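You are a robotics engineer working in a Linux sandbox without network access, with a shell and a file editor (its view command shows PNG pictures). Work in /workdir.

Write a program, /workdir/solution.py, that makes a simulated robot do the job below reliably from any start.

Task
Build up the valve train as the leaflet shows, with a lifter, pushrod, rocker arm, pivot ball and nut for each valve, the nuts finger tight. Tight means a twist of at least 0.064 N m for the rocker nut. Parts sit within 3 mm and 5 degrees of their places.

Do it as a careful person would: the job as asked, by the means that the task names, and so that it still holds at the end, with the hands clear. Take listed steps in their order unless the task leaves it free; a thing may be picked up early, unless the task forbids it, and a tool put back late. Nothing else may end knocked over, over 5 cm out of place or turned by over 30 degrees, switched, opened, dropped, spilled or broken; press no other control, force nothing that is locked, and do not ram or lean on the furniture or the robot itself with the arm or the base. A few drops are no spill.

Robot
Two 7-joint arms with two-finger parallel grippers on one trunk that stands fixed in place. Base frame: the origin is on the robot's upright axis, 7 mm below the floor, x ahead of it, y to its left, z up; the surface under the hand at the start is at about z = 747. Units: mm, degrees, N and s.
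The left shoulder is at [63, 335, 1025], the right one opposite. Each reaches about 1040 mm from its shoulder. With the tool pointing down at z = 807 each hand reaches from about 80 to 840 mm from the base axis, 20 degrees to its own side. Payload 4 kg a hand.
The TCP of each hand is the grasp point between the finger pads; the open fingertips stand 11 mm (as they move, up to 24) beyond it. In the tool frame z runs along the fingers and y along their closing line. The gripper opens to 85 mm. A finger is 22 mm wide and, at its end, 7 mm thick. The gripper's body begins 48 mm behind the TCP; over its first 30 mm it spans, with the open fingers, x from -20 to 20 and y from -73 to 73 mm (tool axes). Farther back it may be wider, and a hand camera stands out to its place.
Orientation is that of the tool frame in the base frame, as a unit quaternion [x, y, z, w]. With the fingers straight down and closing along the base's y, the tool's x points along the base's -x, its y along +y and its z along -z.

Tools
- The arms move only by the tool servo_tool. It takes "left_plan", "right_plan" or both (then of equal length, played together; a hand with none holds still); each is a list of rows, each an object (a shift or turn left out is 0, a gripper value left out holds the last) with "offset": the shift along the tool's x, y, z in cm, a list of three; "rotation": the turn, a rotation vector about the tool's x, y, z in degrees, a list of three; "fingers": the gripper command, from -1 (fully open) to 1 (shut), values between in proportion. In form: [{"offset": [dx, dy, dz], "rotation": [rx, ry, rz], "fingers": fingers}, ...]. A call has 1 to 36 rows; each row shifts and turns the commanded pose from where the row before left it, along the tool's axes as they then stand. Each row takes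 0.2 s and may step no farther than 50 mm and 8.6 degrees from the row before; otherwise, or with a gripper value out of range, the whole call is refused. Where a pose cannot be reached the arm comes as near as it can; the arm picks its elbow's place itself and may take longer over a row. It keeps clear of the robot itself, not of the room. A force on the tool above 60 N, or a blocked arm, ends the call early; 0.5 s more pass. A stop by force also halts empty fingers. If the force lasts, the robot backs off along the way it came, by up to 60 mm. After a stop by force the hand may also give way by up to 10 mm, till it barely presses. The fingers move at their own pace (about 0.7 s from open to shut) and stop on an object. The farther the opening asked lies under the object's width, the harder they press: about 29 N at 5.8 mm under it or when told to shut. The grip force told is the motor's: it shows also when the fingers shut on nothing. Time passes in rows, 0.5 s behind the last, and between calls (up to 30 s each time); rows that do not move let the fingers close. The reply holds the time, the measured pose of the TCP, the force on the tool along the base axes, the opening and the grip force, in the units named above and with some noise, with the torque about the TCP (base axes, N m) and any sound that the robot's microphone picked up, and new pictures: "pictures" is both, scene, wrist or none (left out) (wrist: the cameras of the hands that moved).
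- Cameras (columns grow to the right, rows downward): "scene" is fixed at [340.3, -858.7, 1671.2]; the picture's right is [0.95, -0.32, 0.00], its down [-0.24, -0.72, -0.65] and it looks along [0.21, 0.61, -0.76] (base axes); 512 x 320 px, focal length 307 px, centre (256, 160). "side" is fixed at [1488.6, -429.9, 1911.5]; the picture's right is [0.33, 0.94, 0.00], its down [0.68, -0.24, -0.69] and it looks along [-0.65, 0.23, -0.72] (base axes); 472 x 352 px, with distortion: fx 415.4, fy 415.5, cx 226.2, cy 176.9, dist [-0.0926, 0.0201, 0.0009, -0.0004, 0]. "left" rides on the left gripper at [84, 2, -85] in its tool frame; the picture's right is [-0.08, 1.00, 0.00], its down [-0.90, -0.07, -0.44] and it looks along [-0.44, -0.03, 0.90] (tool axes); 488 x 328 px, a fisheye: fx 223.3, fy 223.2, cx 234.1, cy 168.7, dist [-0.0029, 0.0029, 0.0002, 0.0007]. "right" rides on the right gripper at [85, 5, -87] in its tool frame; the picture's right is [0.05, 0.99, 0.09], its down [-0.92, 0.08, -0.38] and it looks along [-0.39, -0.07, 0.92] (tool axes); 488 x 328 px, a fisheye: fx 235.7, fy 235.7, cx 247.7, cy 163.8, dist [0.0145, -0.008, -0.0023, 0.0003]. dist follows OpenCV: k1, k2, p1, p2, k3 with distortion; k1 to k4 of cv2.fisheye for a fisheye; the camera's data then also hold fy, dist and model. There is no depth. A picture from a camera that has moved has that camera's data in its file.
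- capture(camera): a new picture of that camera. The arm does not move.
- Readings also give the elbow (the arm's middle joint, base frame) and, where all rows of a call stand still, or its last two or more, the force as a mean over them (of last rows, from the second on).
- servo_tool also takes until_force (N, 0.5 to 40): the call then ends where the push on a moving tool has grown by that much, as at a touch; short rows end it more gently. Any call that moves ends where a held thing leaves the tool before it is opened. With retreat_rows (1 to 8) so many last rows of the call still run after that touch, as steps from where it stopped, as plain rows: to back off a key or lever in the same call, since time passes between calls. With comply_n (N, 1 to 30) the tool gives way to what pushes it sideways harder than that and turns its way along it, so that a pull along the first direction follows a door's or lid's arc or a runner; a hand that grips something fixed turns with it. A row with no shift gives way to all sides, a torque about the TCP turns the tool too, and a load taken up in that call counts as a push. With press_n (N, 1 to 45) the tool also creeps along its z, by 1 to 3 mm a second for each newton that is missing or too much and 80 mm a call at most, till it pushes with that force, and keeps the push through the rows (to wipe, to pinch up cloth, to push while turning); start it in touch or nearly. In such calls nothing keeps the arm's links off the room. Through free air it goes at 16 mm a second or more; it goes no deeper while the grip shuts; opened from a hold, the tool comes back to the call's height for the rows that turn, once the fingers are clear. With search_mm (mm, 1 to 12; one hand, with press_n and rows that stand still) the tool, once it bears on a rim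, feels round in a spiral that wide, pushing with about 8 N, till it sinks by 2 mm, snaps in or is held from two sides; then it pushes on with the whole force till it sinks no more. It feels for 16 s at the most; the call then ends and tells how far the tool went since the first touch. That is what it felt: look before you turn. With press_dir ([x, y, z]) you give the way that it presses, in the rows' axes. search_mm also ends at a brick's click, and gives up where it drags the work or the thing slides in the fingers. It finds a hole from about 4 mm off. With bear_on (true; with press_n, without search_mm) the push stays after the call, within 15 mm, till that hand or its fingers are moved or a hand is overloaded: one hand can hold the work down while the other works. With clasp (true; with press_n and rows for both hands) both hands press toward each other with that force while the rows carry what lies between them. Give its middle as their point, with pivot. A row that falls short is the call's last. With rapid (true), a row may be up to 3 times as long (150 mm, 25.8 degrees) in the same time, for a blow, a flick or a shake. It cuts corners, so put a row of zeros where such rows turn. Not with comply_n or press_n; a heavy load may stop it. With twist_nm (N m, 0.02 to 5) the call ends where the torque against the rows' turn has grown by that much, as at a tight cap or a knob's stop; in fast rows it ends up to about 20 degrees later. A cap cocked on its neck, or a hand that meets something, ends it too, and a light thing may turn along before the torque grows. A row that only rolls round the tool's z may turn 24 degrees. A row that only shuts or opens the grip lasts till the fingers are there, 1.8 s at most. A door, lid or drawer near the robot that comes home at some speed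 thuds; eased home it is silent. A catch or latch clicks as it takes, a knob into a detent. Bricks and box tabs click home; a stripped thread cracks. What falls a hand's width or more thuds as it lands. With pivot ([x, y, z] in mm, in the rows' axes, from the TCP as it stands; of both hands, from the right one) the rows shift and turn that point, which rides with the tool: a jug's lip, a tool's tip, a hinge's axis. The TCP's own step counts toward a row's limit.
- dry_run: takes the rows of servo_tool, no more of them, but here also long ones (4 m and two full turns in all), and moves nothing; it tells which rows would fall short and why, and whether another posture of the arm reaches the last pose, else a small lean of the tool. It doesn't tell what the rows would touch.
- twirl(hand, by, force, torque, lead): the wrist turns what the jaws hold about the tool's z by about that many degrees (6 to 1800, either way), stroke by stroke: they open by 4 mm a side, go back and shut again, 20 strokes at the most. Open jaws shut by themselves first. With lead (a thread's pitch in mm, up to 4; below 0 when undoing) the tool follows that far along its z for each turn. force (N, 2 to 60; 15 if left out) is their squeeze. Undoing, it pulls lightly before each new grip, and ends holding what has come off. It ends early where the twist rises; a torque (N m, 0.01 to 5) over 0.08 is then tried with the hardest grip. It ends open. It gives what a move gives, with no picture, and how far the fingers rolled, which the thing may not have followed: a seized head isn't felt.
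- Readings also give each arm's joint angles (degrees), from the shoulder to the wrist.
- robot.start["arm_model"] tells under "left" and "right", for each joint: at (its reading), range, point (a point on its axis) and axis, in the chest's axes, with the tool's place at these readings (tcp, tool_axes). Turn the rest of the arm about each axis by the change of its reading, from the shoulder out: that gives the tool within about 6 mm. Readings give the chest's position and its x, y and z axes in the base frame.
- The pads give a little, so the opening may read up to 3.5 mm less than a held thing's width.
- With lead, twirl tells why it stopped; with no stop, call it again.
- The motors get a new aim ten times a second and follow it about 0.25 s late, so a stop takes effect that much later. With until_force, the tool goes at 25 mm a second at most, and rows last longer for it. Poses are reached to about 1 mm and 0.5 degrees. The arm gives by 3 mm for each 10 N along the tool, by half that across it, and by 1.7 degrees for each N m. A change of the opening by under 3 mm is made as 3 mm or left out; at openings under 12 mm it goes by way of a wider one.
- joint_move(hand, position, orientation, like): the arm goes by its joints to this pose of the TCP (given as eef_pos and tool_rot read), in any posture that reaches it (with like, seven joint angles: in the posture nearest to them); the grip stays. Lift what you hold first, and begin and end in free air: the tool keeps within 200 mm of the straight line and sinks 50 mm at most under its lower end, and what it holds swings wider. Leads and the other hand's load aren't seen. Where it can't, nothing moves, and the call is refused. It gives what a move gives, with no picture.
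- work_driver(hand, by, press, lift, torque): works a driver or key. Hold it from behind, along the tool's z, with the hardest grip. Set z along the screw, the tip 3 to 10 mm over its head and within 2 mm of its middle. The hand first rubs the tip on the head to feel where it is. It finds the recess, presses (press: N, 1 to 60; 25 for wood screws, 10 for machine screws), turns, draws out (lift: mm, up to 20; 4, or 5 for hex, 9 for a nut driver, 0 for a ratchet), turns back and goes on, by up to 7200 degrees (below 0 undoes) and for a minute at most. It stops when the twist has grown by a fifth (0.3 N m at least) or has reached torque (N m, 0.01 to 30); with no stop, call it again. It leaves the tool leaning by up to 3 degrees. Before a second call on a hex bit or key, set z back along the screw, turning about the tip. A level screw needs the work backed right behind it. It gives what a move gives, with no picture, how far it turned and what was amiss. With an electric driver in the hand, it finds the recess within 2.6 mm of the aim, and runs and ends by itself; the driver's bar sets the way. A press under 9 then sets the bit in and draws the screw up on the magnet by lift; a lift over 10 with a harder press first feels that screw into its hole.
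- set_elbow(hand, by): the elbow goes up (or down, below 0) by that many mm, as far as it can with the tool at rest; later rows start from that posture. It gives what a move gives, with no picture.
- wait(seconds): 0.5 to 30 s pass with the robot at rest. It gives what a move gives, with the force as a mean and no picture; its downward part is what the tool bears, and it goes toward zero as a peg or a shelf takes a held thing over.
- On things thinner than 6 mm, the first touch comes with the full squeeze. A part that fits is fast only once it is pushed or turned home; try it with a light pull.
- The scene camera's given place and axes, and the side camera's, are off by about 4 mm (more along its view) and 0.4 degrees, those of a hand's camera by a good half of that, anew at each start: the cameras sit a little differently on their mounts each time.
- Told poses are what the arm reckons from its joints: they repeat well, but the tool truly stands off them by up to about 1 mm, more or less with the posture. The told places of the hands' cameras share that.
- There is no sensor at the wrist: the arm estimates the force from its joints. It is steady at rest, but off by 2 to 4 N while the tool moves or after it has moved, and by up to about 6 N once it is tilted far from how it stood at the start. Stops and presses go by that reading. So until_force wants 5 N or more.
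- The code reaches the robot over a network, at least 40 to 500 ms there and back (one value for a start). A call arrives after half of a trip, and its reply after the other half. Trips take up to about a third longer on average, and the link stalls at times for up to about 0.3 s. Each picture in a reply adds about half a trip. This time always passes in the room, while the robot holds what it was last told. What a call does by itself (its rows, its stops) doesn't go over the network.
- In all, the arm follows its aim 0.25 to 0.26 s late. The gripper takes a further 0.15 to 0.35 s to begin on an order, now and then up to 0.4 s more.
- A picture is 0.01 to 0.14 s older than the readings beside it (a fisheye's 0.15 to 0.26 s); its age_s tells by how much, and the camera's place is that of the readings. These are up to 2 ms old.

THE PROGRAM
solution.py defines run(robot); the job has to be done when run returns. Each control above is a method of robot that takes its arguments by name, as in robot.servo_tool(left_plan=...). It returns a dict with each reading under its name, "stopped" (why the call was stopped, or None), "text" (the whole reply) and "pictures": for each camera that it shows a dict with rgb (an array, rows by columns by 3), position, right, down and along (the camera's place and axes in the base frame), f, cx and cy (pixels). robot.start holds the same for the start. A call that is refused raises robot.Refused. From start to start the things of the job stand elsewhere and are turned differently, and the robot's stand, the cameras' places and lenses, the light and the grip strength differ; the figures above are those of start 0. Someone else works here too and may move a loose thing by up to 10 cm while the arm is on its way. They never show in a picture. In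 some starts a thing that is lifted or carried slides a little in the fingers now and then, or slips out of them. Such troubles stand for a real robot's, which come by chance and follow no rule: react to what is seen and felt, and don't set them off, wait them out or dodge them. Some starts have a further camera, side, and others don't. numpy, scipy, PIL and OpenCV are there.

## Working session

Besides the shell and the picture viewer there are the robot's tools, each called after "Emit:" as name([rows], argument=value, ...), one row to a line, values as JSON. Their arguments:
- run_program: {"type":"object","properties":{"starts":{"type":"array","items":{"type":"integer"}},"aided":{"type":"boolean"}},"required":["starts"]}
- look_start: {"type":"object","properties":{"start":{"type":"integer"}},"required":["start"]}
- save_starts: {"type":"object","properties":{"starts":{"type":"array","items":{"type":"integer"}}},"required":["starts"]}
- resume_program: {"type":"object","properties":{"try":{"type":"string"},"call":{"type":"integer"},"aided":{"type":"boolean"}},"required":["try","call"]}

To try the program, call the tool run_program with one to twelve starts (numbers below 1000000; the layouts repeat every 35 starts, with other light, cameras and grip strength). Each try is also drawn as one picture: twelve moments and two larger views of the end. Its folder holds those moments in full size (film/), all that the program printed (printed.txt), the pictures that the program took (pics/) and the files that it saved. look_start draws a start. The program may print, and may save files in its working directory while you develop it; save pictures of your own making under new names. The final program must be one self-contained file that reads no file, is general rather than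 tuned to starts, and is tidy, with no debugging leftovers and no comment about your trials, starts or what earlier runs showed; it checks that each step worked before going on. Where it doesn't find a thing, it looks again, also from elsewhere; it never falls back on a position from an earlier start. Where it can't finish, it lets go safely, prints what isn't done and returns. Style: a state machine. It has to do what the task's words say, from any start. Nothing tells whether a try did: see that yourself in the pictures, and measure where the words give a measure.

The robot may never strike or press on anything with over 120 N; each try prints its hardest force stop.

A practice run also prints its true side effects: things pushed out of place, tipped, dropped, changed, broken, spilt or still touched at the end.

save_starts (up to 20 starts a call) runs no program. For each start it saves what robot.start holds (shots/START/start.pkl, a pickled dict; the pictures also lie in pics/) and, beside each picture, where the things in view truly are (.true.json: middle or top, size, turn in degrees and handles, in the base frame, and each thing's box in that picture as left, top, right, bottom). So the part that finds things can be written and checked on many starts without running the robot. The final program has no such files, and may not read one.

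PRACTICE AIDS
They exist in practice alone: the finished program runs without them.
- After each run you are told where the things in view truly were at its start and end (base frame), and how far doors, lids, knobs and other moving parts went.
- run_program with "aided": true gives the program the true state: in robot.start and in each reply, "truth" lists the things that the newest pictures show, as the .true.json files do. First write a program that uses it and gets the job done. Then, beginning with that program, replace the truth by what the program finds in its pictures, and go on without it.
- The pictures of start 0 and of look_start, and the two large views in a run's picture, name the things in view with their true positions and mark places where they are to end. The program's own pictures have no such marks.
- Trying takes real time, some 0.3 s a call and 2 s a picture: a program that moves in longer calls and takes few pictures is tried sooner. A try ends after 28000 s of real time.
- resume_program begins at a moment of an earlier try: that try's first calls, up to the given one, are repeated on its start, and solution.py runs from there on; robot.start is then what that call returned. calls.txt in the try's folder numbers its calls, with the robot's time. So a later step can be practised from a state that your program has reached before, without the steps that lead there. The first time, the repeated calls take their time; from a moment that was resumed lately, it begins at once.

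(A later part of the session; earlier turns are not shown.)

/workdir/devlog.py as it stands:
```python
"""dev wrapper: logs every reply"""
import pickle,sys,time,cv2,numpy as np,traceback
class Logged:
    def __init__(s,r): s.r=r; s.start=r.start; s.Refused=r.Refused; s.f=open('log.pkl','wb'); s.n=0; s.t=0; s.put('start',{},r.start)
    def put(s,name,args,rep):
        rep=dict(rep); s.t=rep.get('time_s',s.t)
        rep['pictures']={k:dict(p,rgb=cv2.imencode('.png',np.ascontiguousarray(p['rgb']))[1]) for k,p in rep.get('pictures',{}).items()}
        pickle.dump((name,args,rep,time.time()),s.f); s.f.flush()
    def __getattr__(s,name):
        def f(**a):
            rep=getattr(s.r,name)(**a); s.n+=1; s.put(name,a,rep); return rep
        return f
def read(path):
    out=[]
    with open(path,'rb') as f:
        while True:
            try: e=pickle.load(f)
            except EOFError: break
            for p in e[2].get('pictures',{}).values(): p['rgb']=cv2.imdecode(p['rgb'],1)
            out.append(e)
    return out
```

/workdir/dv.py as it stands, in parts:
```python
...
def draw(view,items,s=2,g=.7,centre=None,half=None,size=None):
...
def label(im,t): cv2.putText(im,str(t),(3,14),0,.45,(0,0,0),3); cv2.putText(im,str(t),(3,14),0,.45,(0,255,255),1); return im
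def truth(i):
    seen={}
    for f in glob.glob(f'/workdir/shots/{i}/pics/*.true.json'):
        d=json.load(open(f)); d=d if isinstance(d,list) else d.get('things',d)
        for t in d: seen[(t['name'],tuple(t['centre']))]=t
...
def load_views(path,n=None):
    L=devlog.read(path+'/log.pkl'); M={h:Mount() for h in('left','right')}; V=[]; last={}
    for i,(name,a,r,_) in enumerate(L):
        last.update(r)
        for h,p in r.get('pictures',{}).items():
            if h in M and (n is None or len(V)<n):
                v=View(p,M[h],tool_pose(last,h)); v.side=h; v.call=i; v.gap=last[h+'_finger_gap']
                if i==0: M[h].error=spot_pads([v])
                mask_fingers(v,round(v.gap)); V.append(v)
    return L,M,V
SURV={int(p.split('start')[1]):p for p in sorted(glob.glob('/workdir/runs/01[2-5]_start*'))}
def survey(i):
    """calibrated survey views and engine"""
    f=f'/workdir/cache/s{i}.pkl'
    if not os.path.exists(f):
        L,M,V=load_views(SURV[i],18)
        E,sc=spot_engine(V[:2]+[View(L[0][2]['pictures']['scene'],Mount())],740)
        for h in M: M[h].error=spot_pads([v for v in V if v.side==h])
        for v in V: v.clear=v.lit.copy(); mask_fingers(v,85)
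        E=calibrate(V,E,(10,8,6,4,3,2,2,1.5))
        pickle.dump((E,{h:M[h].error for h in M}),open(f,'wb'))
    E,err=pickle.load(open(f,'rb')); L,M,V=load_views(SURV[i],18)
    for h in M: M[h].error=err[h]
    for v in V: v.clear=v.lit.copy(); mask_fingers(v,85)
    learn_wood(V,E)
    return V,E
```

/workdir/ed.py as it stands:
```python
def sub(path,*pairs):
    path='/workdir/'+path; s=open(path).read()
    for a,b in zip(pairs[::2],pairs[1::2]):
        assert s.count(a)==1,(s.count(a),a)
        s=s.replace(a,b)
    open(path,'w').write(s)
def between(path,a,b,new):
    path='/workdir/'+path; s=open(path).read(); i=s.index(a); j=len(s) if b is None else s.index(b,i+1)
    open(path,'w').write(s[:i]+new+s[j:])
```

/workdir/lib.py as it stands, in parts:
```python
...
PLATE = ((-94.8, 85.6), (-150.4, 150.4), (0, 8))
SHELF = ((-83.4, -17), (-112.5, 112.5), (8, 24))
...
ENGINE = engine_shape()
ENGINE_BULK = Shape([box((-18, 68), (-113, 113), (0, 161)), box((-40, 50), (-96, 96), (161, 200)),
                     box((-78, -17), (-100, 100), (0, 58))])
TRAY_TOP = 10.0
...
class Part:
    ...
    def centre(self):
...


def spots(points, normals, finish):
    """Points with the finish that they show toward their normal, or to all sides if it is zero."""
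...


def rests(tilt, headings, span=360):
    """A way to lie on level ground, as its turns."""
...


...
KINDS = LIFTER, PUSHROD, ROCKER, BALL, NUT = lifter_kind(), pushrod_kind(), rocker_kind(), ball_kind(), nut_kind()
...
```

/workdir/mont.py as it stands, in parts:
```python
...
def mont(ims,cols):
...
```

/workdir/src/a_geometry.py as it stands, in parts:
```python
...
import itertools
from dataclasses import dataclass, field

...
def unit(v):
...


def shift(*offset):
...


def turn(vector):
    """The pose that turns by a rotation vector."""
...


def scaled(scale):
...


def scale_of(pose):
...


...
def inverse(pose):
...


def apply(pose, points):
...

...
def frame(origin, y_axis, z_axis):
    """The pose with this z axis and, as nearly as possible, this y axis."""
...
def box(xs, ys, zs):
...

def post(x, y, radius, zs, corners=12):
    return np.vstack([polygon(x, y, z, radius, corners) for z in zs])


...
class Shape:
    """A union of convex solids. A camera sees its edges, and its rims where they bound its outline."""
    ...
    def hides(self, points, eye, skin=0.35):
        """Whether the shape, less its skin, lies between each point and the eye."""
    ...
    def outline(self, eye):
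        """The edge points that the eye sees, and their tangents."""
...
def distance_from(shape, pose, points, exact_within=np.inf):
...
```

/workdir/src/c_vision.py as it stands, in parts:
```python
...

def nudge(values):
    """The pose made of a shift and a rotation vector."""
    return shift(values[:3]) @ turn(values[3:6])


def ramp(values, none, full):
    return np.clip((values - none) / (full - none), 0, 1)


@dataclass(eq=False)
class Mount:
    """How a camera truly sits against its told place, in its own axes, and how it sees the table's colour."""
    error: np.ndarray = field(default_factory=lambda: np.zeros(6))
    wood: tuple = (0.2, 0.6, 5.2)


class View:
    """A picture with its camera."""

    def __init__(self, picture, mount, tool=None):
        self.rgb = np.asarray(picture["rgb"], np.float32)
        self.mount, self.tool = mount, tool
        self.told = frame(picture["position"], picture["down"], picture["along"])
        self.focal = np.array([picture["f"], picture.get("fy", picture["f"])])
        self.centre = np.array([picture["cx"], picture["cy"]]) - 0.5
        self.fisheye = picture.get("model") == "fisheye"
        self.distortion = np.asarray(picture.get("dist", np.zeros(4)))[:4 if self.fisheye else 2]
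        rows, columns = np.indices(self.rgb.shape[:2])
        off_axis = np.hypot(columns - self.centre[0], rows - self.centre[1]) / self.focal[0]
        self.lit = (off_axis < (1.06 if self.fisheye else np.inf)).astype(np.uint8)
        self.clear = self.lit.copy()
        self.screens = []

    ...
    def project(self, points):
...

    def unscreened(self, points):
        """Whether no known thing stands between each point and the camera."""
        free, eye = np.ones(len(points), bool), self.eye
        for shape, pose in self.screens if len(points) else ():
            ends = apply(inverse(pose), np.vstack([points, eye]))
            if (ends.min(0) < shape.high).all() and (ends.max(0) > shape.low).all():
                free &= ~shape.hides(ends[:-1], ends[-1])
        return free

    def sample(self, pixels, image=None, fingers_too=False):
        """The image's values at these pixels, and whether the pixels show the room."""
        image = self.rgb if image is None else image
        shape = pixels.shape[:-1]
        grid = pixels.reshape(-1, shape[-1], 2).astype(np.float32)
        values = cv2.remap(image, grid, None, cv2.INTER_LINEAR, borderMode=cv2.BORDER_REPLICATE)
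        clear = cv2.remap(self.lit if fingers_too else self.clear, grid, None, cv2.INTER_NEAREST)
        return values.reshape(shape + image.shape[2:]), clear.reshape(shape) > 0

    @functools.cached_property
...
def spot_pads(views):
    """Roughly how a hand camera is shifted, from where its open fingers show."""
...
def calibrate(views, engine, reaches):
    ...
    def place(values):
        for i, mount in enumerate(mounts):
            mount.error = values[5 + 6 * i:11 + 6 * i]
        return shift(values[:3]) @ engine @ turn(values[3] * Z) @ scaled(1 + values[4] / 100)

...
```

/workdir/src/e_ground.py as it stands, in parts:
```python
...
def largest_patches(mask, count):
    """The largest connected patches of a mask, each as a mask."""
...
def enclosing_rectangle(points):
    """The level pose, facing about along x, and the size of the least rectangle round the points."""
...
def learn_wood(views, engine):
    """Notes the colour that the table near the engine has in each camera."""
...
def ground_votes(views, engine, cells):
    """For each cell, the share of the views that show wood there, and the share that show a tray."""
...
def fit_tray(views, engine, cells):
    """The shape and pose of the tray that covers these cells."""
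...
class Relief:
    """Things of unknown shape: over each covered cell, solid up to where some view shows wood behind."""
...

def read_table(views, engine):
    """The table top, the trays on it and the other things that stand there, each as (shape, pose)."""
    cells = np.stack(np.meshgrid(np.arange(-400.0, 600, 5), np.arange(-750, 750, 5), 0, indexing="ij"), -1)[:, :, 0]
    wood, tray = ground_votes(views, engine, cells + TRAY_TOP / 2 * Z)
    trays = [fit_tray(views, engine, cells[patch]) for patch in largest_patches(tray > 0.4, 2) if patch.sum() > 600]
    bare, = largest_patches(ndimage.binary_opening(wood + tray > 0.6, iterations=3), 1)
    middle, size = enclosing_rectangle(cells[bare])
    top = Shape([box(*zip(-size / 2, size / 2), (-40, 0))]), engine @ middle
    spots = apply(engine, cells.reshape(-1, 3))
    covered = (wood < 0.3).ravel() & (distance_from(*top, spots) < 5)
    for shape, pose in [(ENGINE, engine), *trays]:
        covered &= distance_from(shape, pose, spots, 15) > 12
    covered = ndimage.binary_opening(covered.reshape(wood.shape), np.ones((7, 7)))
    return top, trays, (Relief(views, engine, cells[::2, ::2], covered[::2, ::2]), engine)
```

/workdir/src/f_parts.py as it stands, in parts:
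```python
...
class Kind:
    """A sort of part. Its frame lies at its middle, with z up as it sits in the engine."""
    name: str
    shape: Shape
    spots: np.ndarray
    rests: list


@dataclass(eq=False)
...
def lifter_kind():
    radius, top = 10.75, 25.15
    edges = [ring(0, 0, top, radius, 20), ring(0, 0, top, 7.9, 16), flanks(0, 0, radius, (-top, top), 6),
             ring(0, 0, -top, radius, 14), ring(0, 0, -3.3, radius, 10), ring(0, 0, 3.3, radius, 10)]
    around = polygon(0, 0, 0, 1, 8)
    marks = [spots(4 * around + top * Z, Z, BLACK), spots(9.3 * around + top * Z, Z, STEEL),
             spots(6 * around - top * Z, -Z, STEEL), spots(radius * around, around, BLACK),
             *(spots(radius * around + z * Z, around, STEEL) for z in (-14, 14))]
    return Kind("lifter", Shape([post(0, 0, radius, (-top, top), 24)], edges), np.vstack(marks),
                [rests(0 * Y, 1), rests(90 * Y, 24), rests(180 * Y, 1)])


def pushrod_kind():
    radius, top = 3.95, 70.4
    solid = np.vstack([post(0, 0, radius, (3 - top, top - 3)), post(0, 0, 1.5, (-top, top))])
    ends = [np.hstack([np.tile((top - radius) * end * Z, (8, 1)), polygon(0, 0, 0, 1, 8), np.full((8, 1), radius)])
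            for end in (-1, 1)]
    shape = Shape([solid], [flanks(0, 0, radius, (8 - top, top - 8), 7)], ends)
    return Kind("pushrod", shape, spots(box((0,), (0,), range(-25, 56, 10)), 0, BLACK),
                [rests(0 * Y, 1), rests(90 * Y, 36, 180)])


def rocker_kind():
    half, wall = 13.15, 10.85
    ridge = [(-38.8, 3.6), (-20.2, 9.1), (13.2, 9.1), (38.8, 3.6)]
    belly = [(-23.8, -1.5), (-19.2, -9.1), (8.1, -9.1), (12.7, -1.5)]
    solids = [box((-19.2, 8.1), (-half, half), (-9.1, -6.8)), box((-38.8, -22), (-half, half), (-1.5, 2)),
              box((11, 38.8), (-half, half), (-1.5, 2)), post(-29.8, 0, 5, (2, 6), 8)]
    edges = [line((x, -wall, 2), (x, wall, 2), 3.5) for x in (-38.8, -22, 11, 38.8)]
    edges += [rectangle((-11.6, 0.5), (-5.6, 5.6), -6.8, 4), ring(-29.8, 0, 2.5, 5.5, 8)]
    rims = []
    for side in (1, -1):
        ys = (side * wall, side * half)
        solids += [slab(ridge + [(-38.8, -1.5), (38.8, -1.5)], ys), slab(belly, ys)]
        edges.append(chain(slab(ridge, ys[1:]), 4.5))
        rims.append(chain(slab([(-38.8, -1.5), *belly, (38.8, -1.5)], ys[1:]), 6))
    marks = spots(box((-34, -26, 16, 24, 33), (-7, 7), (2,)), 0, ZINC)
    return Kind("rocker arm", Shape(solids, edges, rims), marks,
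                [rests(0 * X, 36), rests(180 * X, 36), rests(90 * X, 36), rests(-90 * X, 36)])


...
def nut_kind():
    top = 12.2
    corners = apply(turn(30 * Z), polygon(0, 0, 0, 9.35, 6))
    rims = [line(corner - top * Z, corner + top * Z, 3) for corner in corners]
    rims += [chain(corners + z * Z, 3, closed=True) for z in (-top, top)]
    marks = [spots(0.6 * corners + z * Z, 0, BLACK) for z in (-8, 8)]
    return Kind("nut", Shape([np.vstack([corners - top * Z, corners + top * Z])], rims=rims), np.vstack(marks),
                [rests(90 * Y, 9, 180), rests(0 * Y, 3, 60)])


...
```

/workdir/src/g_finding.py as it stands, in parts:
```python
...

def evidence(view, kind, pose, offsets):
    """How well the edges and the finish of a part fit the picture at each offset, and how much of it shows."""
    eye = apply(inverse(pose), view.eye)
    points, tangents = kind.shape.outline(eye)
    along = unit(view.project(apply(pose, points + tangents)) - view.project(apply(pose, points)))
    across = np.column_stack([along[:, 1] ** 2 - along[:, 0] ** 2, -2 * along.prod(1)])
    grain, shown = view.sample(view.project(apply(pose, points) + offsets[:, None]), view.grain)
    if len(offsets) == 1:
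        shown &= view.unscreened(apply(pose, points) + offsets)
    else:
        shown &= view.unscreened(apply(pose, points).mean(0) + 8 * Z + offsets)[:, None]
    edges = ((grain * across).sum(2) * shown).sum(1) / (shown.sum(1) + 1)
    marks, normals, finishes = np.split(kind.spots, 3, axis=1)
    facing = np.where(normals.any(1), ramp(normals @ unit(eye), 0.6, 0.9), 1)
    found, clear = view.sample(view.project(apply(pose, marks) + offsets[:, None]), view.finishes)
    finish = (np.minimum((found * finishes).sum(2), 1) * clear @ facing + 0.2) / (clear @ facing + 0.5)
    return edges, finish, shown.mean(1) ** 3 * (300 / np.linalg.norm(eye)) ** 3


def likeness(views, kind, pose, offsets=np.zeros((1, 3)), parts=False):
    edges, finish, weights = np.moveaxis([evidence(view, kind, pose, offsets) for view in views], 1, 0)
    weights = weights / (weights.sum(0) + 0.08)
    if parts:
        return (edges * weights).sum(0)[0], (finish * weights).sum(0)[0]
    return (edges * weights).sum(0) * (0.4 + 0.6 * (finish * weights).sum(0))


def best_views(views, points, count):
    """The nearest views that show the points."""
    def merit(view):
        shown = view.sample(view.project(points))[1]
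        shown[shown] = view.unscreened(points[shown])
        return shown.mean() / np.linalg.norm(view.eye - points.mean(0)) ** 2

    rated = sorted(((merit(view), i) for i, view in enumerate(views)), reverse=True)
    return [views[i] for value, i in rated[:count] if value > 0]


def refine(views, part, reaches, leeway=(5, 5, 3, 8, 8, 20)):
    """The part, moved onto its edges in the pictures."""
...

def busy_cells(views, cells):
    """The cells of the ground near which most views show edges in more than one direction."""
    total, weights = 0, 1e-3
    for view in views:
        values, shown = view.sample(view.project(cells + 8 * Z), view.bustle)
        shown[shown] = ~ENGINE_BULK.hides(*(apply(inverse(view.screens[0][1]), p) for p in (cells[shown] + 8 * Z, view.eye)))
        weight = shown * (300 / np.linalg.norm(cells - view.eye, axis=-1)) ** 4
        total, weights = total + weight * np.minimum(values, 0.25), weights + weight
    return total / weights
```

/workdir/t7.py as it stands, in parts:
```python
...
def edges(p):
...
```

View /workdir/v/a.png

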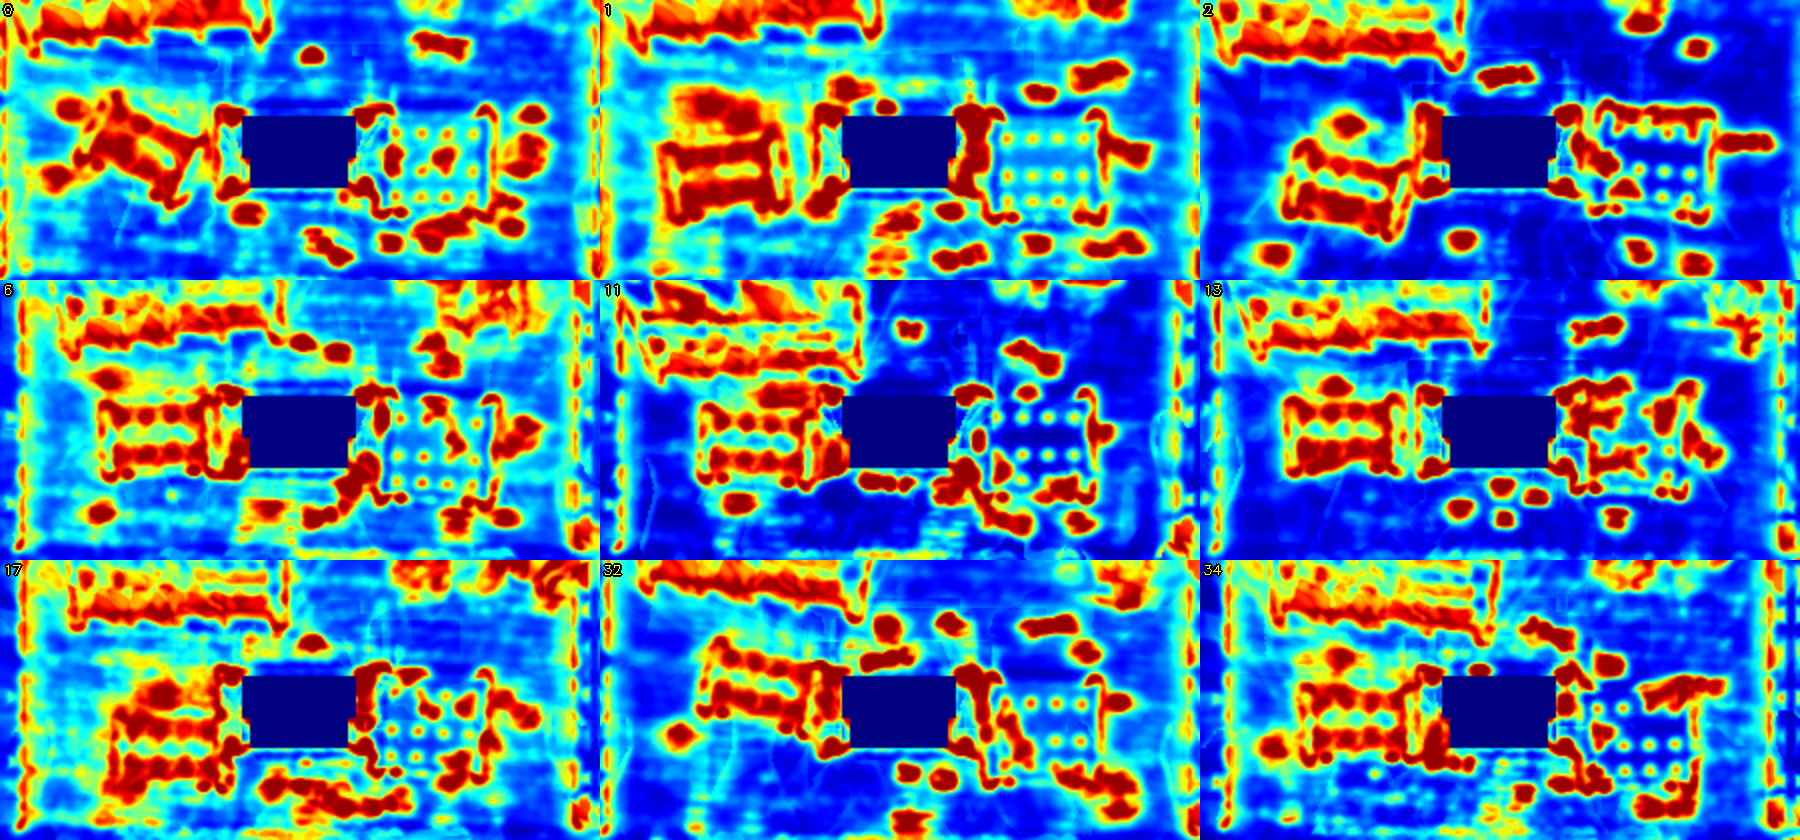

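```bash
cd /workdir && python - <<'E'
from ed import *
between('src/e_ground.py','def read_table',None,'''class Table:
    """The table top with the engine, the trays and the other things that stand on it."""

    def __init__(self, views, engine):
        self.engine = engine
        learn_wood(views, engine)
        cells = grid(np.arange(-400, 600, 5), np.arange(-750, 750, 5))
        wood, tray = ground_votes(views, engine, cells + TRAY_TOP / 2 * Z)
        self.trays = [fit_tray(views, engine, cells[patch])
                      for patch in largest_patches(tray > 0.4, 2) if patch.sum() > 600]
        bare, = largest_patches(ndimage.binary_opening(wood + tray > 0.6, iterations=3), 1)
        middle, size = enclosing_rectangle(cells[bare])
        self.top = Shape([box(*zip(-size / 2, size / 2), (-200, 200))]), engine @ middle
        points = apply(engine, cells.reshape(-1, 3))
        covered = (wood < 0.3).ravel() & (distance_from(*self.top, points) < 5)
        for shape, pose in self.screens:
            covered &= distance_from(shape, pose, points, 15) > 12
        covered = ndimage.binary_opening(covered.reshape(wood.shape), np.ones((7, 7)))
        self.clutter = Relief(views, engine, cells[::2, ::2], covered[::2, ::2]), engine

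    @property
    def screens(self):
        return [(ENGINE, self.engine), *self.trays]

    def ground(self, points):
        """The points, each moved up or down onto the table, a tray or the engine's foot."""
        result = np.array(points, float)
        result[:, 2] = self.engine[2, 3]
        decks = [(PLATE, self.engine), (SHELF, self.engine)]
        decks += [(np.column_stack([shape.low, [*shape.high[:2], TRAY_TOP]]), pose) for shape, pose in self.trays]
        for limits, pose in decks:
            (low, high), local = np.transpose(limits), apply(inverse(pose), points)
            result[((low < local) & (local < high))[:, :2].all(1), 2] = apply(pose, high)[2]
        return result

    def cells(self, step, inset=0.0):
        """Points all over the open ground."""
        shape, pose = self.top
        xs, ys = (np.arange(low + inset, high - inset, step) for low, high in zip(shape.low[:2], shape.high))
        points = self.ground(apply(pose, grid(xs, ys).reshape(-1, 3)))
        return points[(distance_from(*self.clutter, points) > -5)
                      & (distance_from(ENGINE_BULK, self.engine, points + 10 * Z, 5) > 4)]
''')
sub('src/a_geometry.py','def post(','''def grid(xs, ys):
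    return np.stack(np.broadcast_arrays(xs[:, None], ys, 0.0), -1)


def post(''')
between('src/g_finding.py','def busy_cells',None,'''def busy_cells(views, table, cells):
    """The cells of the ground near which the views show edges in more than one direction."""
    total, weights = 0, 1e-3
    points, to_engine = cells + 8 * Z, inverse(table.engine)
    for view in views:
        values, shown = view.sample(view.project(points), view.bustle)
        shown[shown] = ~ENGINE_BULK.hides(apply(to_engine, points[shown]), apply(to_engine, view.eye))
        weight = shown * (300 / np.linalg.norm(points - view.eye, axis=-1)) ** 4
        total, weights = total + weight * np.minimum(values, 0.25), weights + weight
    return cells[total > 0.19 * weights]


def guesses(views, table, cells, kind, turns):
    """The best places for a part that lies in one of these turns on one of these cells, best first."""
    found = []
    tiles = np.unique(cells[:, :2] // 90, axis=0, return_inverse=True)[1].ravel()
    for tile in np.unique(tiles):
        places = cells[tiles == tile]
        middle = places.mean(0)
        near = best_views(views, places[::5] + 10 * Z, 4)
        for rest in turns if near else ():
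            pose = rest @ scaled(scale_of(table.engine))
            pose = shift(middle - apply(pose, kind.shape.corners)[:, 2].min() * Z) @ pose
            scores = likeness(near, kind, pose, places - middle)
            found += [Part(kind, shift(places[i] - middle) @ pose, scores[i]) for i in np.flatnonzero(scores > 0.15)]
    return sorted(found, key=lambda part: -part.score)


def apart(parts, spacing, count):
    """The first parts of a list that keep this far from one another."""
    kept = []
    for part in parts:
        if len(kept) < count and all(np.hypot(*(part.centre - other.centre)[:2]) > spacing for other in kept):
            kept.append(part)
    return kept


def find_parts(views, table, cells, kind, turns, count):
    rough = apart(guesses(views, table, cells, kind, turns), 9, count)
    return [refine(best_views(views, apply(part.pose, kind.shape.edges[::4, :3]) + 3 * Z, 6), part, (2.5, 2, 1.5, 1.5))
            for part in rough]
''')
sub('src/c_vision.py','''        shape = pixels.shape[:-1]
        grid = pixels.reshape(-1, shape[-1], 2).astype(np.float32)
        values = cv2.remap(image, grid, None, cv2.INTER_LINEAR, borderMode=cv2.BORDER_REPLICATE)
        clear = cv2.remap(self.lit if fingers_too else self.clear, grid, None, cv2.INTER_NEAREST)
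        return values.reshape(shape + image.shape[2:]), clear.reshape(shape) > 0
''','''        shape, count = pixels.shape[:-1], pixels.size // 2
        places = np.zeros((count // 128 + 1, 128, 2), np.float32)
        places.reshape(-1)[:pixels.size] = pixels.ravel()
        values = cv2.remap(image, places, None, cv2.INTER_LINEAR, borderMode=cv2.BORDER_REPLICATE)
        clear = cv2.remap(self.lit if fingers_too else self.clear, places, None, cv2.INTER_NEAREST)
        values = values.reshape(-1, *image.shape[2:])[:count]
        return values.reshape(shape + image.shape[2:]), clear.ravel()[:count].reshape(shape) > 0
''')
sub('dv.py','    learn_wood(V,E)\n','')
E
cat >> dv.py <<'E'
def scene(i):
    V,E=survey(i); tb=Table(V,E)
    for v in V: v.screens=tb.screens
    return V,tb
def nearest_truth(T,p):
    c=[t for t in T if p.kind.name in t['name']]
    if not c: return None,99
    t=min(c,key=lambda t:np.linalg.norm(p.centre-t['centre'])); return t,np.linalg.norm(p.centre-t['centre'])
E
cat > t13.py <<'E'
from dv import *
for i in map(int,sys.argv[1:]):
    V,tb=scene(i); T=truth(i); t=time.time(); cells=busy_cells(V,tb,tb.cells(3.5)); print('==',i,len(cells),round(time.time()-t,1))
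    for k in KINDS:
        t=time.time(); P=find_parts(V,tb,cells,k,k.rests[0],10); P=apart(sorted(P,key=lambda p:-p.score),9,7)
        print('%-5s %.1fs'%(k.name[:5],time.time()-t),' '.join('%.2f(%s)'%(p.score,'%.1f'%d if d<15 else '--') for p in P for _,d in[nearest_truth(T,p)]))
E
python t13.py 0 1 2 6 17 34
```

```text
== 0 8233 0.6
lifte 1.0s 0.64(1.0) 0.57(1.7) 0.52(0.8) 0.49(2.7) 0.16(--) 0.14(--) 0.14(--)
pushr 0.8s 0.62(2.1) 0.59(3.3) 0.59(2.8) 0.55(3.1) 0.27(--) 0.23(--) 0.18(--)
rocke 17.4s 0.47(2.6) 0.45(2.0) 0.43(1.9) 0.43(2.2) 0.37(10.8) 0.33(--) 0.33(11.2)
pivot 0.9s 0.76(1.8) 0.74(3.0) 0.68(0.9) 0.60(2.9) 0.55(--) 0.41(--) 0.37(--)
nut   3.4s 0.54(--) 0.52(--) 0.51(--) 0.39(--) 0.24(--) 0.21(--) 0.20(--)
== 1 10222 0.7
lifte 1.2s 0.64(1.1) 0.59(0.5) 0.56(1.1) 0.55(0.8) 0.23(--) 0.21(--) 0.20(--)
pushr 0.9s 0.64(0.4) 0.62(0.5) 0.62(1.4) 0.60(2.3) 0.44(--) 0.32(--) 0.23(--)
rocke 19.3s 0.56(1.6) 0.48(1.4) 0.44(0.7) 0.41(1.5) 0.41(11.8) 0.39(--) 0.35(11.5)
pivot 0.9s 0.80(1.3) 0.68(0.7) 0.64(1.8) 0.50(10.1) 0.49(2.1) 0.46(--) 0.29(--)
nut   3.7s 0.61(--) 0.59(--) 0.51(--) 0.47(--) 0.26(--) 0.25(--) 0.25(--)
== 2 8386 0.6
lifte 0.9s 0.69(0.9) 0.64(1.3) 0.62(1.0) 0.52(1.2) 0.12(--)
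pushr 0.8s 0.63(1.8) 0.63(1.4) 0.61(1.3) 0.61(1.0) 0.20(--) 0.19(--) 0.16(--)
rocke 16.9s 0.63(0.4) 0.58(1.5) 0.55(1.0) 0.52(1.0) 0.44(11.1) 0.41(10.2) 0.40(10.7)
pivot 0.9s 0.72(0.6) 0.69(0.9) 0.59(1.5) 0.50(--) 0.38(3.0) 0.27(--) 0.26(--)
nut   3.5s 0.58(--) 0.56(--) 0.54(--) 0.44(--) 0.27(--) 0.23(--) 0.23(--)
== 6 7683 0.6
lifte 0.9s 0.63(0.7) 0.62(1.7) 0.59(1.8) 0.51(0.8) 0.18(--) 0.15(--) 0.14(--)
pushr 0.8s 0.58(0.9) 0.55(1.0) 0.54(1.0) 0.53(1.2) 0.29(12.1) 0.15(--) 0.13(--)
rocke 16.2s 0.51(2.3) 0.50(3.2) 0.47(1.8) 0.46(1.7) 0.38(12.3) 0.38(--) 0.37(--)
pivot 0.8s 0.82(4.0) 0.81(3.4) 0.75(2.6) 0.74(3.4) 0.54(--) 0.28(--) 0.26(--)
nut   3.3s 0.49(--) 0.46(--) 0.44(--) 0.26(--) 0.23(--) 0.21(--) 0.19(--)
== 17 9182 0.6
lifte 1.1s 0.68(0.9) 0.61(1.5) 0.46(2.0) 0.45(0.9) 0.21(--) 0.21(--) 0.20(--)
pushr 0.9s 0.65(1.7) 0.61(1.6) 0.57(2.5) 0.56(2.4) 0.38(--) 0.29(--) 0.28(--)
rocke 19.0s 0.62(0.4) 0.53(0.5) 0.49(1.3) 0.48(1.7) 0.40(11.4) 0.39(11.8) 0.37(13.0)
pivot 0.9s 0.82(1.3) 0.77(1.3) 0.77(2.0) 0.55(--) 0.49(--) 0.27(3.7) 0.27(--)
nut   3.6s 0.62(--) 0.57(--) 0.56(--) 0.47(--) 0.31(--) 0.24(--) 0.24(--)
== 34 7534 0.5
lifte 1.0s 0.60(2.1) 0.60(0.4) 0.58(1.3) 0.47(1.8) 0.25(--) 0.20(--) 0.18(--)
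pushr 0.8s 0.64(1.0) 0.62(1.1) 0.61(0.9) 0.59(0.9) 0.29(--) 0.25(--) 0.22(--)
rocke 16.5s 0.64(1.0) 0.60(0.7) 0.56(1.7) 0.55(1.4) 0.43(11.4) 0.42(12.2) 0.41(12.3)
pivot 0.9s 0.83(1.5) 0.82(1.4) 0.73(1.0) 0.69(--) 0.47(--) 0.43(--) 0.36(--)
nut   3.3s 0.60(--) 0.56(--) 0.55(--) 0.55(0.7) 0.26(--) 0.25(--) 0.25(--)
```

```bash
cd /workdir && python - <<'E'
from ed import *
between('src/c_vision.py','    @property\n    def pose(self)','    def unscreened','''    @property
    def pose(self):
        return self.told @ self.mount.offset

    @property
    def eye(self):
        return self.pose[:3, 3]

    def lens(self, points):
        """The pixels of points given in the camera's frame."""
        x, y, z = points[..., 0], points[..., 1], points[..., 2]
        radius = np.sqrt(x * x + y * y) + 1e-9
        ideal = np.arctan2(radius, z)
        if not self.fisheye:
            ideal = np.tan(np.minimum(ideal, 1.0))
        square, bend = ideal * ideal, 0
        for coefficient in self.distortion[::-1]:
            bend = (bend + coefficient) * square
        stretch = ideal * (1 + bend) / radius
        return np.stack([x * stretch * self.focal[0] + self.centre[0], y * stretch * self.focal[1] + self.centre[1]], -1)

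    def project(self, points, offsets=None):
        """The pixels of points; with offsets, a row of them for each offset."""
        pose = self.pose
        points = (points - pose[:3, 3]) @ pose[:3, :3]
        if offsets is not None:
            points = np.float32(points.T)[:, None] + np.float32((offsets @ pose[:3, :3]).T)[:, :, None]
            points = np.moveaxis(points, 0, -1)
        return self.lens(points)

''')
sub('src/c_vision.py','''np.array([picture["f"], picture.get("fy", picture["f"])])''','''float(picture["f"]), float(picture.get("fy", picture["f"]))''',
'''np.array([picture["cx"], picture["cy"]]) - 0.5''','''float(picture["cx"]) - 0.5, float(picture["cy"]) - 0.5''',
'''np.asarray(picture.get("dist", np.zeros(4)))[:4 if self.fisheye else 2]''','''[float(k) for k in picture.get("dist", ())][:4 if self.fisheye else 2]''')
between('src/c_vision.py','@dataclass(eq=False)\nclass Mount','class View','''class Mount:
    """How a camera truly sits against its told place, in its own axes, and how it sees the table's colour."""

    def __init__(self):
        self.error, self.offset = np.zeros(6), np.eye(4)
        self.wood = None

    def correct(self, error):
        self.error, self.offset = error, shift(error[:3]) @ turn(error[3:])


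''')
between('src/c_vision.py','def nudge','def ramp','')
sub('src/c_vision.py','mount.error = values[5 + 6 * i:11 + 6 * i]','mount.correct(values[5 + 6 * i:11 + 6 * i])')
sub('src/a_geometry.py','from dataclasses import dataclass, field','from dataclasses import dataclass')
sub('dv.py','if i==0: M[h].error=spot_pads([v])','if i==0: M[h].correct(spot_pads([v]))','M[h].error=spot_pads([v for v in V if v.side==h])','M[h].correct(spot_pads([v for v in V if v.side==h]))','M[h].error=err[h]','M[h].correct(err[h])')
between('src/g_finding.py','def evidence','def best_views','''def evidence(view, kind, pose, offsets):
    """How well the edges and the finish of a part fit the picture at each offset, and how much that counts."""
    eye = apply(inverse(pose), view.eye)
    points, tangents = kind.shape.outline(eye)
    along = unit(np.subtract(*view.project(apply(pose, [points + tangents, points]))))
    across = np.float32([along[:, 1] ** 2 - along[:, 0] ** 2, -2 * along.prod(1)])
    points = apply(pose, points)
    grain, shown = view.sample(view.project(points, offsets), view.grain)
    if len(offsets) == 1:
        shown &= view.unscreened(points + offsets)
    edges = (grain[..., 0] * shown @ across[0] + grain[..., 1] * shown @ across[1]) / (shown.sum(1) + 1)
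    marks, normals, finishes = kind.spots[:, :3], kind.spots[:, 3:6], kind.spots[:, 6:]
    facing = np.where(normals.any(1), ramp(normals @ unit(eye), 0.6, 0.9), 1)
    found, clear = view.sample(view.project(apply(pose, marks), offsets), view.finishes)
    finish = (np.minimum(np.einsum("ijk,jk->ij", found, finishes), 1) * clear @ facing + 0.2) / (clear @ facing + 0.5)
    return edges, finish, shown.mean(1) ** 3 * (300 / np.linalg.norm(eye)) ** 3


def likeness(views, kind, pose, offsets=np.zeros((1, 3)), open_to=1.0):
    """How much the views look like this part at each offset, from about 0 to 1."""
    edges, finish, weights = np.moveaxis([evidence(view, kind, pose, offsets) for view in views], 1, 0)
    weights = weights * open_to
    weights /= weights.sum(0) + 0.08
    return (edges * weights).sum(0) * (0.4 + 0.6 * (finish * weights).sum(0))


''')
between('src/g_finding.py','        near = best_views(views, places[::5]','    return sorted(found','''        near = best_views(views, places[::5] + 10 * Z, 3)
        open_to = np.array([view.unscreened(places + 20 * Z) for view in near]) + 0.2
        for rest in turns if near else ():
            pose = rest @ scaled(scale_of(table.engine))
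            pose = shift(middle - apply(pose, kind.shape.corners)[:, 2].min() * Z) @ pose
            scores = likeness(near, kind, pose, places - middle, open_to)
            found += [Part(kind, shift(places[i] - middle) @ pose, scores[i])
                      for i in np.argsort(-scores)[:12] if scores[i] > 0.15]
''')
E
python t13.py 0 1 2 6 17 34; python -m cProfile -s tottime t13.py 0 | head -30
```

```text
== 0 8233 0.5
lifte 0.6s 0.64(1.0) 0.57(1.7) 0.52(0.8) 0.49(2.7) 0.16(--) 0.16(--) 0.14(--)
pushr 0.5s 0.62(2.1) 0.59(3.3) 0.59(2.8) 0.55(3.1) 0.27(--) 0.23(--) 0.18(--)
rocke 5.5s 0.47(2.6) 0.45(2.0) 0.43(1.9) 0.43(2.2) 0.37(10.8) 0.33(--) 0.33(11.3)
pivot 0.6s 0.76(1.8) 0.74(3.0) 0.68(0.9) 0.60(2.9) 0.41(--) 0.37(--) 0.29(--)
nut   1.4s 0.54(--) 0.52(--) 0.51(--) 0.39(--) 0.24(--) 0.21(--) 0.20(--)
== 1 10222 0.6
lifte 0.7s 0.64(1.1) 0.59(0.5) 0.56(1.1) 0.55(0.8) 0.23(--) 0.21(--) 0.20(--)
pushr 0.6s 0.64(0.4) 0.62(0.5) 0.62(1.4) 0.60(2.3) 0.44(--) 0.32(--) 0.31(--)
rocke 6.3s 0.56(1.6) 0.48(1.4) 0.44(0.7) 0.41(1.5) 0.41(11.8) 0.37(--) 0.35(11.5)
pivot 0.6s 0.80(1.3) 0.68(0.7) 0.64(1.8) 0.50(10.1) 0.49(2.1) 0.46(--) 0.29(--)
nut   1.6s 0.61(--) 0.59(--) 0.51(--) 0.47(--) 0.25(--) 0.22(--) 0.22(--)
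== 2 8386 0.6
lifte 0.6s 0.69(0.9) 0.64(1.3) 0.62(1.0) 0.52(1.2) 0.18(--) 0.15(--) 0.13(--)
pushr 0.5s 0.63(1.8) 0.63(1.4) 0.61(1.3) 0.61(1.0) 0.20(--) 0.19(--)
rocke 6.0s 0.63(0.4) 0.58(1.5) 0.55(1.0) 0.52(1.0) 0.44(11.1) 0.41(10.2) 0.40(10.6)
pivot 0.6s 0.72(0.6) 0.69(0.9) 0.59(1.5) 0.49(--) 0.38(3.0) 0.27(--) 0.26(--)
nut   1.5s 0.58(--) 0.56(--) 0.54(--) 0.44(--) 0.27(--) 0.23(--) 0.23(--)
== 6 7683 0.5
lifte 0.6s 0.63(0.7) 0.62(1.7) 0.59(1.8) 0.51(0.8) 0.19(--) 0.18(--) 0.15(--)
pushr 0.6s 0.58(0.9) 0.55(1.0) 0.54(1.0) 0.53(1.2) 0.29(12.1) 0.15(--) 0.09(--)
rocke 5.7s 0.51(2.3) 0.50(3.2) 0.47(1.8) 0.46(1.7) 0.38(12.3) 0.37(--) 0.36(--)
pivot 0.6s 0.82(4.0) 0.81(3.4) 0.75(2.6) 0.74(3.5) 0.53(--) 0.28(--) 0.26(--)
nut   1.4s 0.49(--) 0.46(--) 0.44(--) 0.26(--) 0.23(--) 0.21(--) 0.15(--)
== 17 9182 0.5
lifte 0.7s 0.68(0.7) 0.61(1.5) 0.46(2.0) 0.45(0.9) 0.20(--) 0.20(--) 0.20(--)
pushr 0.6s 0.65(1.7) 0.61(1.6) 0.57(2.5) 0.56(2.4) 0.38(--) 0.29(--) 0.28(--)
rocke 6.7s 0.62(0.4) 0.53(0.5) 0.49(1.3) 0.48(1.7) 0.40(11.4) 0.39(11.8) 0.38(12.4)
pivot 0.6s 0.82(1.3) 0.77(1.3) 0.77(2.0) 0.56(--) 0.49(--) 0.27(3.7) 0.27(--)
nut   1.7s 0.62(--) 0.57(--) 0.56(--) 0.47(--) 0.26(--) 0.24(--) 0.20(--)
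== 34 7534 0.6
lifte 0.7s 0.60(2.1) 0.60(0.4) 0.58(1.3) 0.47(2.1) 0.25(--) 0.20(--) 0.17(--)
pushr 0.6s 0.64(1.0) 0.62(1.1) 0.61(0.9) 0.44(1.4) 0.29(--) 0.22(--) 0.20(--)
rocke 5.9s 0.64(1.0) 0.60(0.7) 0.56(1.7) 0.55(1.4) 0.43(11.4) 0.42(11.7) 0.41(12.3)
pivot 0.6s 0.83(1.5) 0.82(1.4) 0.73(1.0) 0.69(--) 0.47(--) 0.43(--) 0.43(--)
nut   1.6s 0.60(--) 0.56(--) 0.55(--) 0.55(0.7) 0.26(--) 0.26(--) 0.25(--)
== 0 8233 0.6
lifte 0.8s 0.64(1.0) 0.57(1.7) 0.52(0.8) 0.49(2.7) 0.16(--) 0.16(--) 0.14(--)
pushr 0.7s 0.62(2.1) 0.59(3.3) 0.59(2.8) 0.55(3.1) 0.27(--) 0.23(--) 0.18(--)
rocke 6.9s 0.47(2.6) 0.45(2.0) 0.43(1.9) 0.43(2.2) 0.37(10.8) 0.33(--) 0.33(11.3)
pivot 0.8s 0.76(1.8) 0.74(3.0) 0.68(0.9) 0.60(2.9) 0.41(--) 0.37(--) 0.29(--)
nut   1.8s 0.54(--) 0.52(--) 0.51(--) 0.39(--) 0.24(--) 0.21(--) 0.20(--)
         6693999 function calls (6677803 primitive calls) in 12.735 seconds

   Ordered by: internal time

   ncalls  tottime  percall  cumtime  percall filename:lineno(function)
    43273    1.364    0.000    1.671    0.000 lib.py:346(lens)
    40329    1.243    0.000    3.086    0.000 lib.py:359(project)
    61412    0.995    0.000    0.995    0.000 {remap}
    53217    0.913    0.000    0.913    0.000 {method 'reduceat' of 'numpy.ufunc' objects}
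   256374    0.833    0.000    0.833    0.000 {method 'reduce' of 'numpy.ufunc' objects}
    20781    0.669    0.000    1.799    0.000 lib.py:166(hides)
    10899    0.601    0.000    7.949    0.001 lib.py:946(evidence)
    12171    0.358    0.000    2.409    0.000 lib.py:177(outline)
    73782    0.317    0.000    0.336    0.000 lib.py:54(apply)
    53217    0.314    0.000    0.356    0.000 lib.py:153(_heights)
    44547    0.244    0.000    0.272    0.000 shape_base.py:380(stack)
    72050    0.224    0.000    0.505    0.000 _linalg.py:2623(norm)
   124460    0.217    0.000    0.339    0.000 numeric.py:1420(normalize_axis_tuple)
    30706    0.202    0.000    1.283    0.000 lib.py:377(sample)
    36493    0.188    0.000    0.416    0.000 _linalg.py:557(inv)
    62229    0.176    0.000    0.596    0.000 numeric.py:1482(moveaxis)
    12224    0.162    0.000    0.529    0.000 numeric.py:1556(cross)
    13443    0.158    0.000    0.158    0.000 {built-in method numpy._core._multiarray_umath.c_einsum}
     1272    0.149    0.000    0.919    0.001 lib.py:428(match_edges)
```

```bash
cd /workdir && cat >> src/g_finding.py <<'E'


def core(part):
    """Points well inside a part."""
    shape = part.kind.shape
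    return apply(part.pose, box(*(np.linspace(-0.55, 0.55, 7 if size > 20 else 3) * size for size in shape.high)))


def overlap(a, b):
    return (np.linalg.norm(a.centre - b.centre) < 120
            and min(distance_from(p.kind.shape, p.pose, core(q), 1).min() for p, q in ((a, b), (b, a))) < 0)


def sift(table, parts):
    """The best of these parts that take up neither one another's room nor the engine's."""
    kept = []
    for part in sorted(parts, key=lambda part: -part.score):
        if distance_from(ENGINE, table.engine, core(part), 1).min() > -1 and not any(overlap(part, p) for p in kept):
            kept.append(part)
    return kept
E
python - <<'E'
from ed import *
sub('src/f_parts.py','    rests: list\n','    rests: list\n    clarity: float\n','rests(180 * Y, 1)])\n\n\ndef pushrod','rests(180 * Y, 1)], 0.55)\n\n\ndef pushrod','36, 180)])','36, 180)], 0.6)','rests(-90 * X, 36)])','rests(-90 * X, 36)], 0.52)','rests(180 * Y, 1)])\n\n\ndef nut','rests(180 * Y, 1)], 0.75)\n\n\ndef nut','3, 60)])','3, 60)], 0.54)')
sub('src/g_finding.py','(finish * weights).sum(0))','(finish * weights).sum(0)) / kind.clarity')
E
cat >> dv.py <<'E'
def crop(V,p,size=128,k=0,mm=None,over=True,g=.8):
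    vs=best_views(V,core(p)+5*Z,k+1) or V; v=vs[-1]; mm=mm or p.kind.shape.high.max()*1.2+14
    return draw(v,[(p.kind.shape,p.pose)]*over,centre=p.centre,half=int(mm*230/np.linalg.norm(v.eye-p.centre)),size=size,g=g)
E
cat > t13.py <<'E'
from dv import *
from multiprocessing import Pool
def one(i):
    cv2.setNumThreads(1)
    V,tb=scene(i); T=truth(i); cells=busy_cells(V,tb,tb.cells(3.5)); P=[]
    for k in KINDS: P+=find_parts(V,tb,cells,k,k.rests[0],12)
    P=sift(tb,P); txt='%2d '%i; ims=[]
    for k in KINDS:
        Q=[p for p in P if p.kind is k][:6]
        txt+=k.name[:3]+' '+' '.join('%.2f%s'%(p.score,'*' if d<6 else ' ') for p in Q[2:] for _,d in[nearest_truth(T,p)]).ljust(24)
        if k in(BALL,NUT,ROCKER): ims+=[label(crop(V,p,over=False),'%d %s %.2f'%(i,k.name[0],p.score)) for p in (Q+Q)[3-(k is NUT):5]]
    return txt,ims
R=Pool(2).map(one,sorted(SURV)); print('\n'.join(r[0] for r in R))
cv2.imwrite('v/a.png',mont(sum((r[1] for r in R),[]),14))
E
OMP_NUM_THREADS=1 python t13.py
```

```text
 0 lif 0.95* 0.89* 0.29  0.25  pus 0.98* 0.91* 0.44  0.38  roc 0.83* 0.82*             piv 0.91* 0.81* 0.32  0.21  nut 0.95  0.71  0.38  0.25  
 1 lif 1.02* 1.01* 0.29  0.25  pus 1.03* 1.00* 0.73  0.63  roc 0.84* 0.79*             piv 0.85* 0.35  0.31        nut 0.94  0.86  0.35  0.34  
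 2 lif 1.13* 0.95* 0.32  0.27  pus 1.02* 1.01* 0.36  0.35  roc 1.07* 0.99*             piv 0.79* 0.51* 0.28  0.27  nut 1.01  0.82              
 3 lif 0.91* 0.88* 0.35        pus 0.86* 0.80* 0.42  0.41  roc 0.89* 0.86*             piv 0.97* 0.93* 0.35  0.32  nut 0.98* 0.66  0.38        
 4 lif 1.12* 0.80* 0.38  0.30  pus 0.88* 0.86* 0.46  0.33  roc 1.07* 1.04*             piv 0.92* 0.82* 0.32  0.19  nut 0.96  0.72  0.59        
 5 lif 1.15* 1.04* 0.33  0.24  pus 0.91* 0.91* 0.33  0.31  roc 1.23* 0.95*             piv 0.71* 0.61*             nut 0.94  0.81              
 6 lif 1.07* 0.93* 0.24  0.19  pus 0.89* 0.88* 0.48  0.38  roc 0.88* 0.71  0.70        piv 0.99* 0.99* 0.38  0.25  nut 0.82  0.42              
 7 lif 0.98* 0.23  0.12        pus 1.00* 1.00* 0.53  0.51  roc 1.06* 1.04*             piv 1.00* 0.84* 0.48  0.40  nut 1.08  0.93  0.29        
 8 lif 1.16* 1.14* 0.43  0.35  pus 1.00* 0.90* 0.42  0.42  roc 0.99* 0.91*             piv 0.89* 0.88  0.26        nut 1.01  0.97  0.42        
 9 lif 1.09* 1.09* 0.38  0.20  pus 1.03* 1.01* 0.51  0.42  roc 0.75  0.43              piv 0.99* 0.84* 0.22        nut 0.83  0.81  0.38  0.28  
10 lif 1.11* 0.99* 0.40  0.27  pus 0.90* 0.67  0.61  0.55  roc 0.91* 0.85* 0.34        piv 0.77  0.71* 0.17        nut 0.77* 0.67              
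11 lif 1.01* 1.01* 0.33  0.33  pus 1.00* 0.94* 0.53  0.52  roc 0.99* 0.98*             piv 0.62* 0.39              nut 1.01  1.00  0.35        
12 lif 1.11* 0.78* 0.26  0.24  pus 1.02* 1.02* 0.64  0.57  roc 1.05* 1.01* 0.67        piv 0.86* 0.61* 0.26        nut 1.06  0.89              
13 lif 1.02* 0.88* 0.33  0.32  pus 0.94* 0.92* 0.31  0.31  roc 1.07* 1.02*             piv 0.88*                   nut 0.95  0.84  0.46        
16 lif 1.11* 1.09* 0.22  0.20  pus 0.89* 0.63* 0.57  0.43  roc 1.03* 0.99*             piv 0.98* 0.92* 0.17        nut 0.80  0.77  0.18        
17 lif 0.83* 0.82* 0.37  0.29  pus 0.95* 0.94* 0.63  0.47  roc 0.94* 0.92*             piv 1.02* 0.36* 0.32  0.23  nut 1.04  0.87  0.33        
21 lif 1.07* 0.89* 0.24  0.23  pus 0.84* 0.84* 0.52  0.36  roc 1.02* 1.00*             piv 0.78* 0.30  0.28  0.23  nut 0.80  0.78  0.41        
25 lif 1.06* 0.91* 0.39  0.22  pus 0.74* 0.68* 0.66  0.42  roc 0.97* 0.96*             piv 0.80* 0.34  0.21        nut 1.03  0.86              
30 lif 0.96* 0.93* 0.38  0.20  pus 0.97* 0.96* 0.40  0.34  roc 0.96* 0.95*             piv 0.95* 0.79* 0.28        nut 0.87  0.57  0.36        
32 lif 1.11* 0.93* 0.37  0.19  pus 0.97* 0.67  0.65  0.60  roc 1.06* 0.98*             piv 0.91* 0.31              nut 1.07  0.97  0.50        
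34 lif 1.06* 0.86* 0.29  0.17  pus 1.02* 0.74* 0.49  0.32  roc 1.07* 1.05* 0.68        piv 0.97* 0.92  0.25  0.21  nut 1.02  1.02* 0.47  0.42  
```

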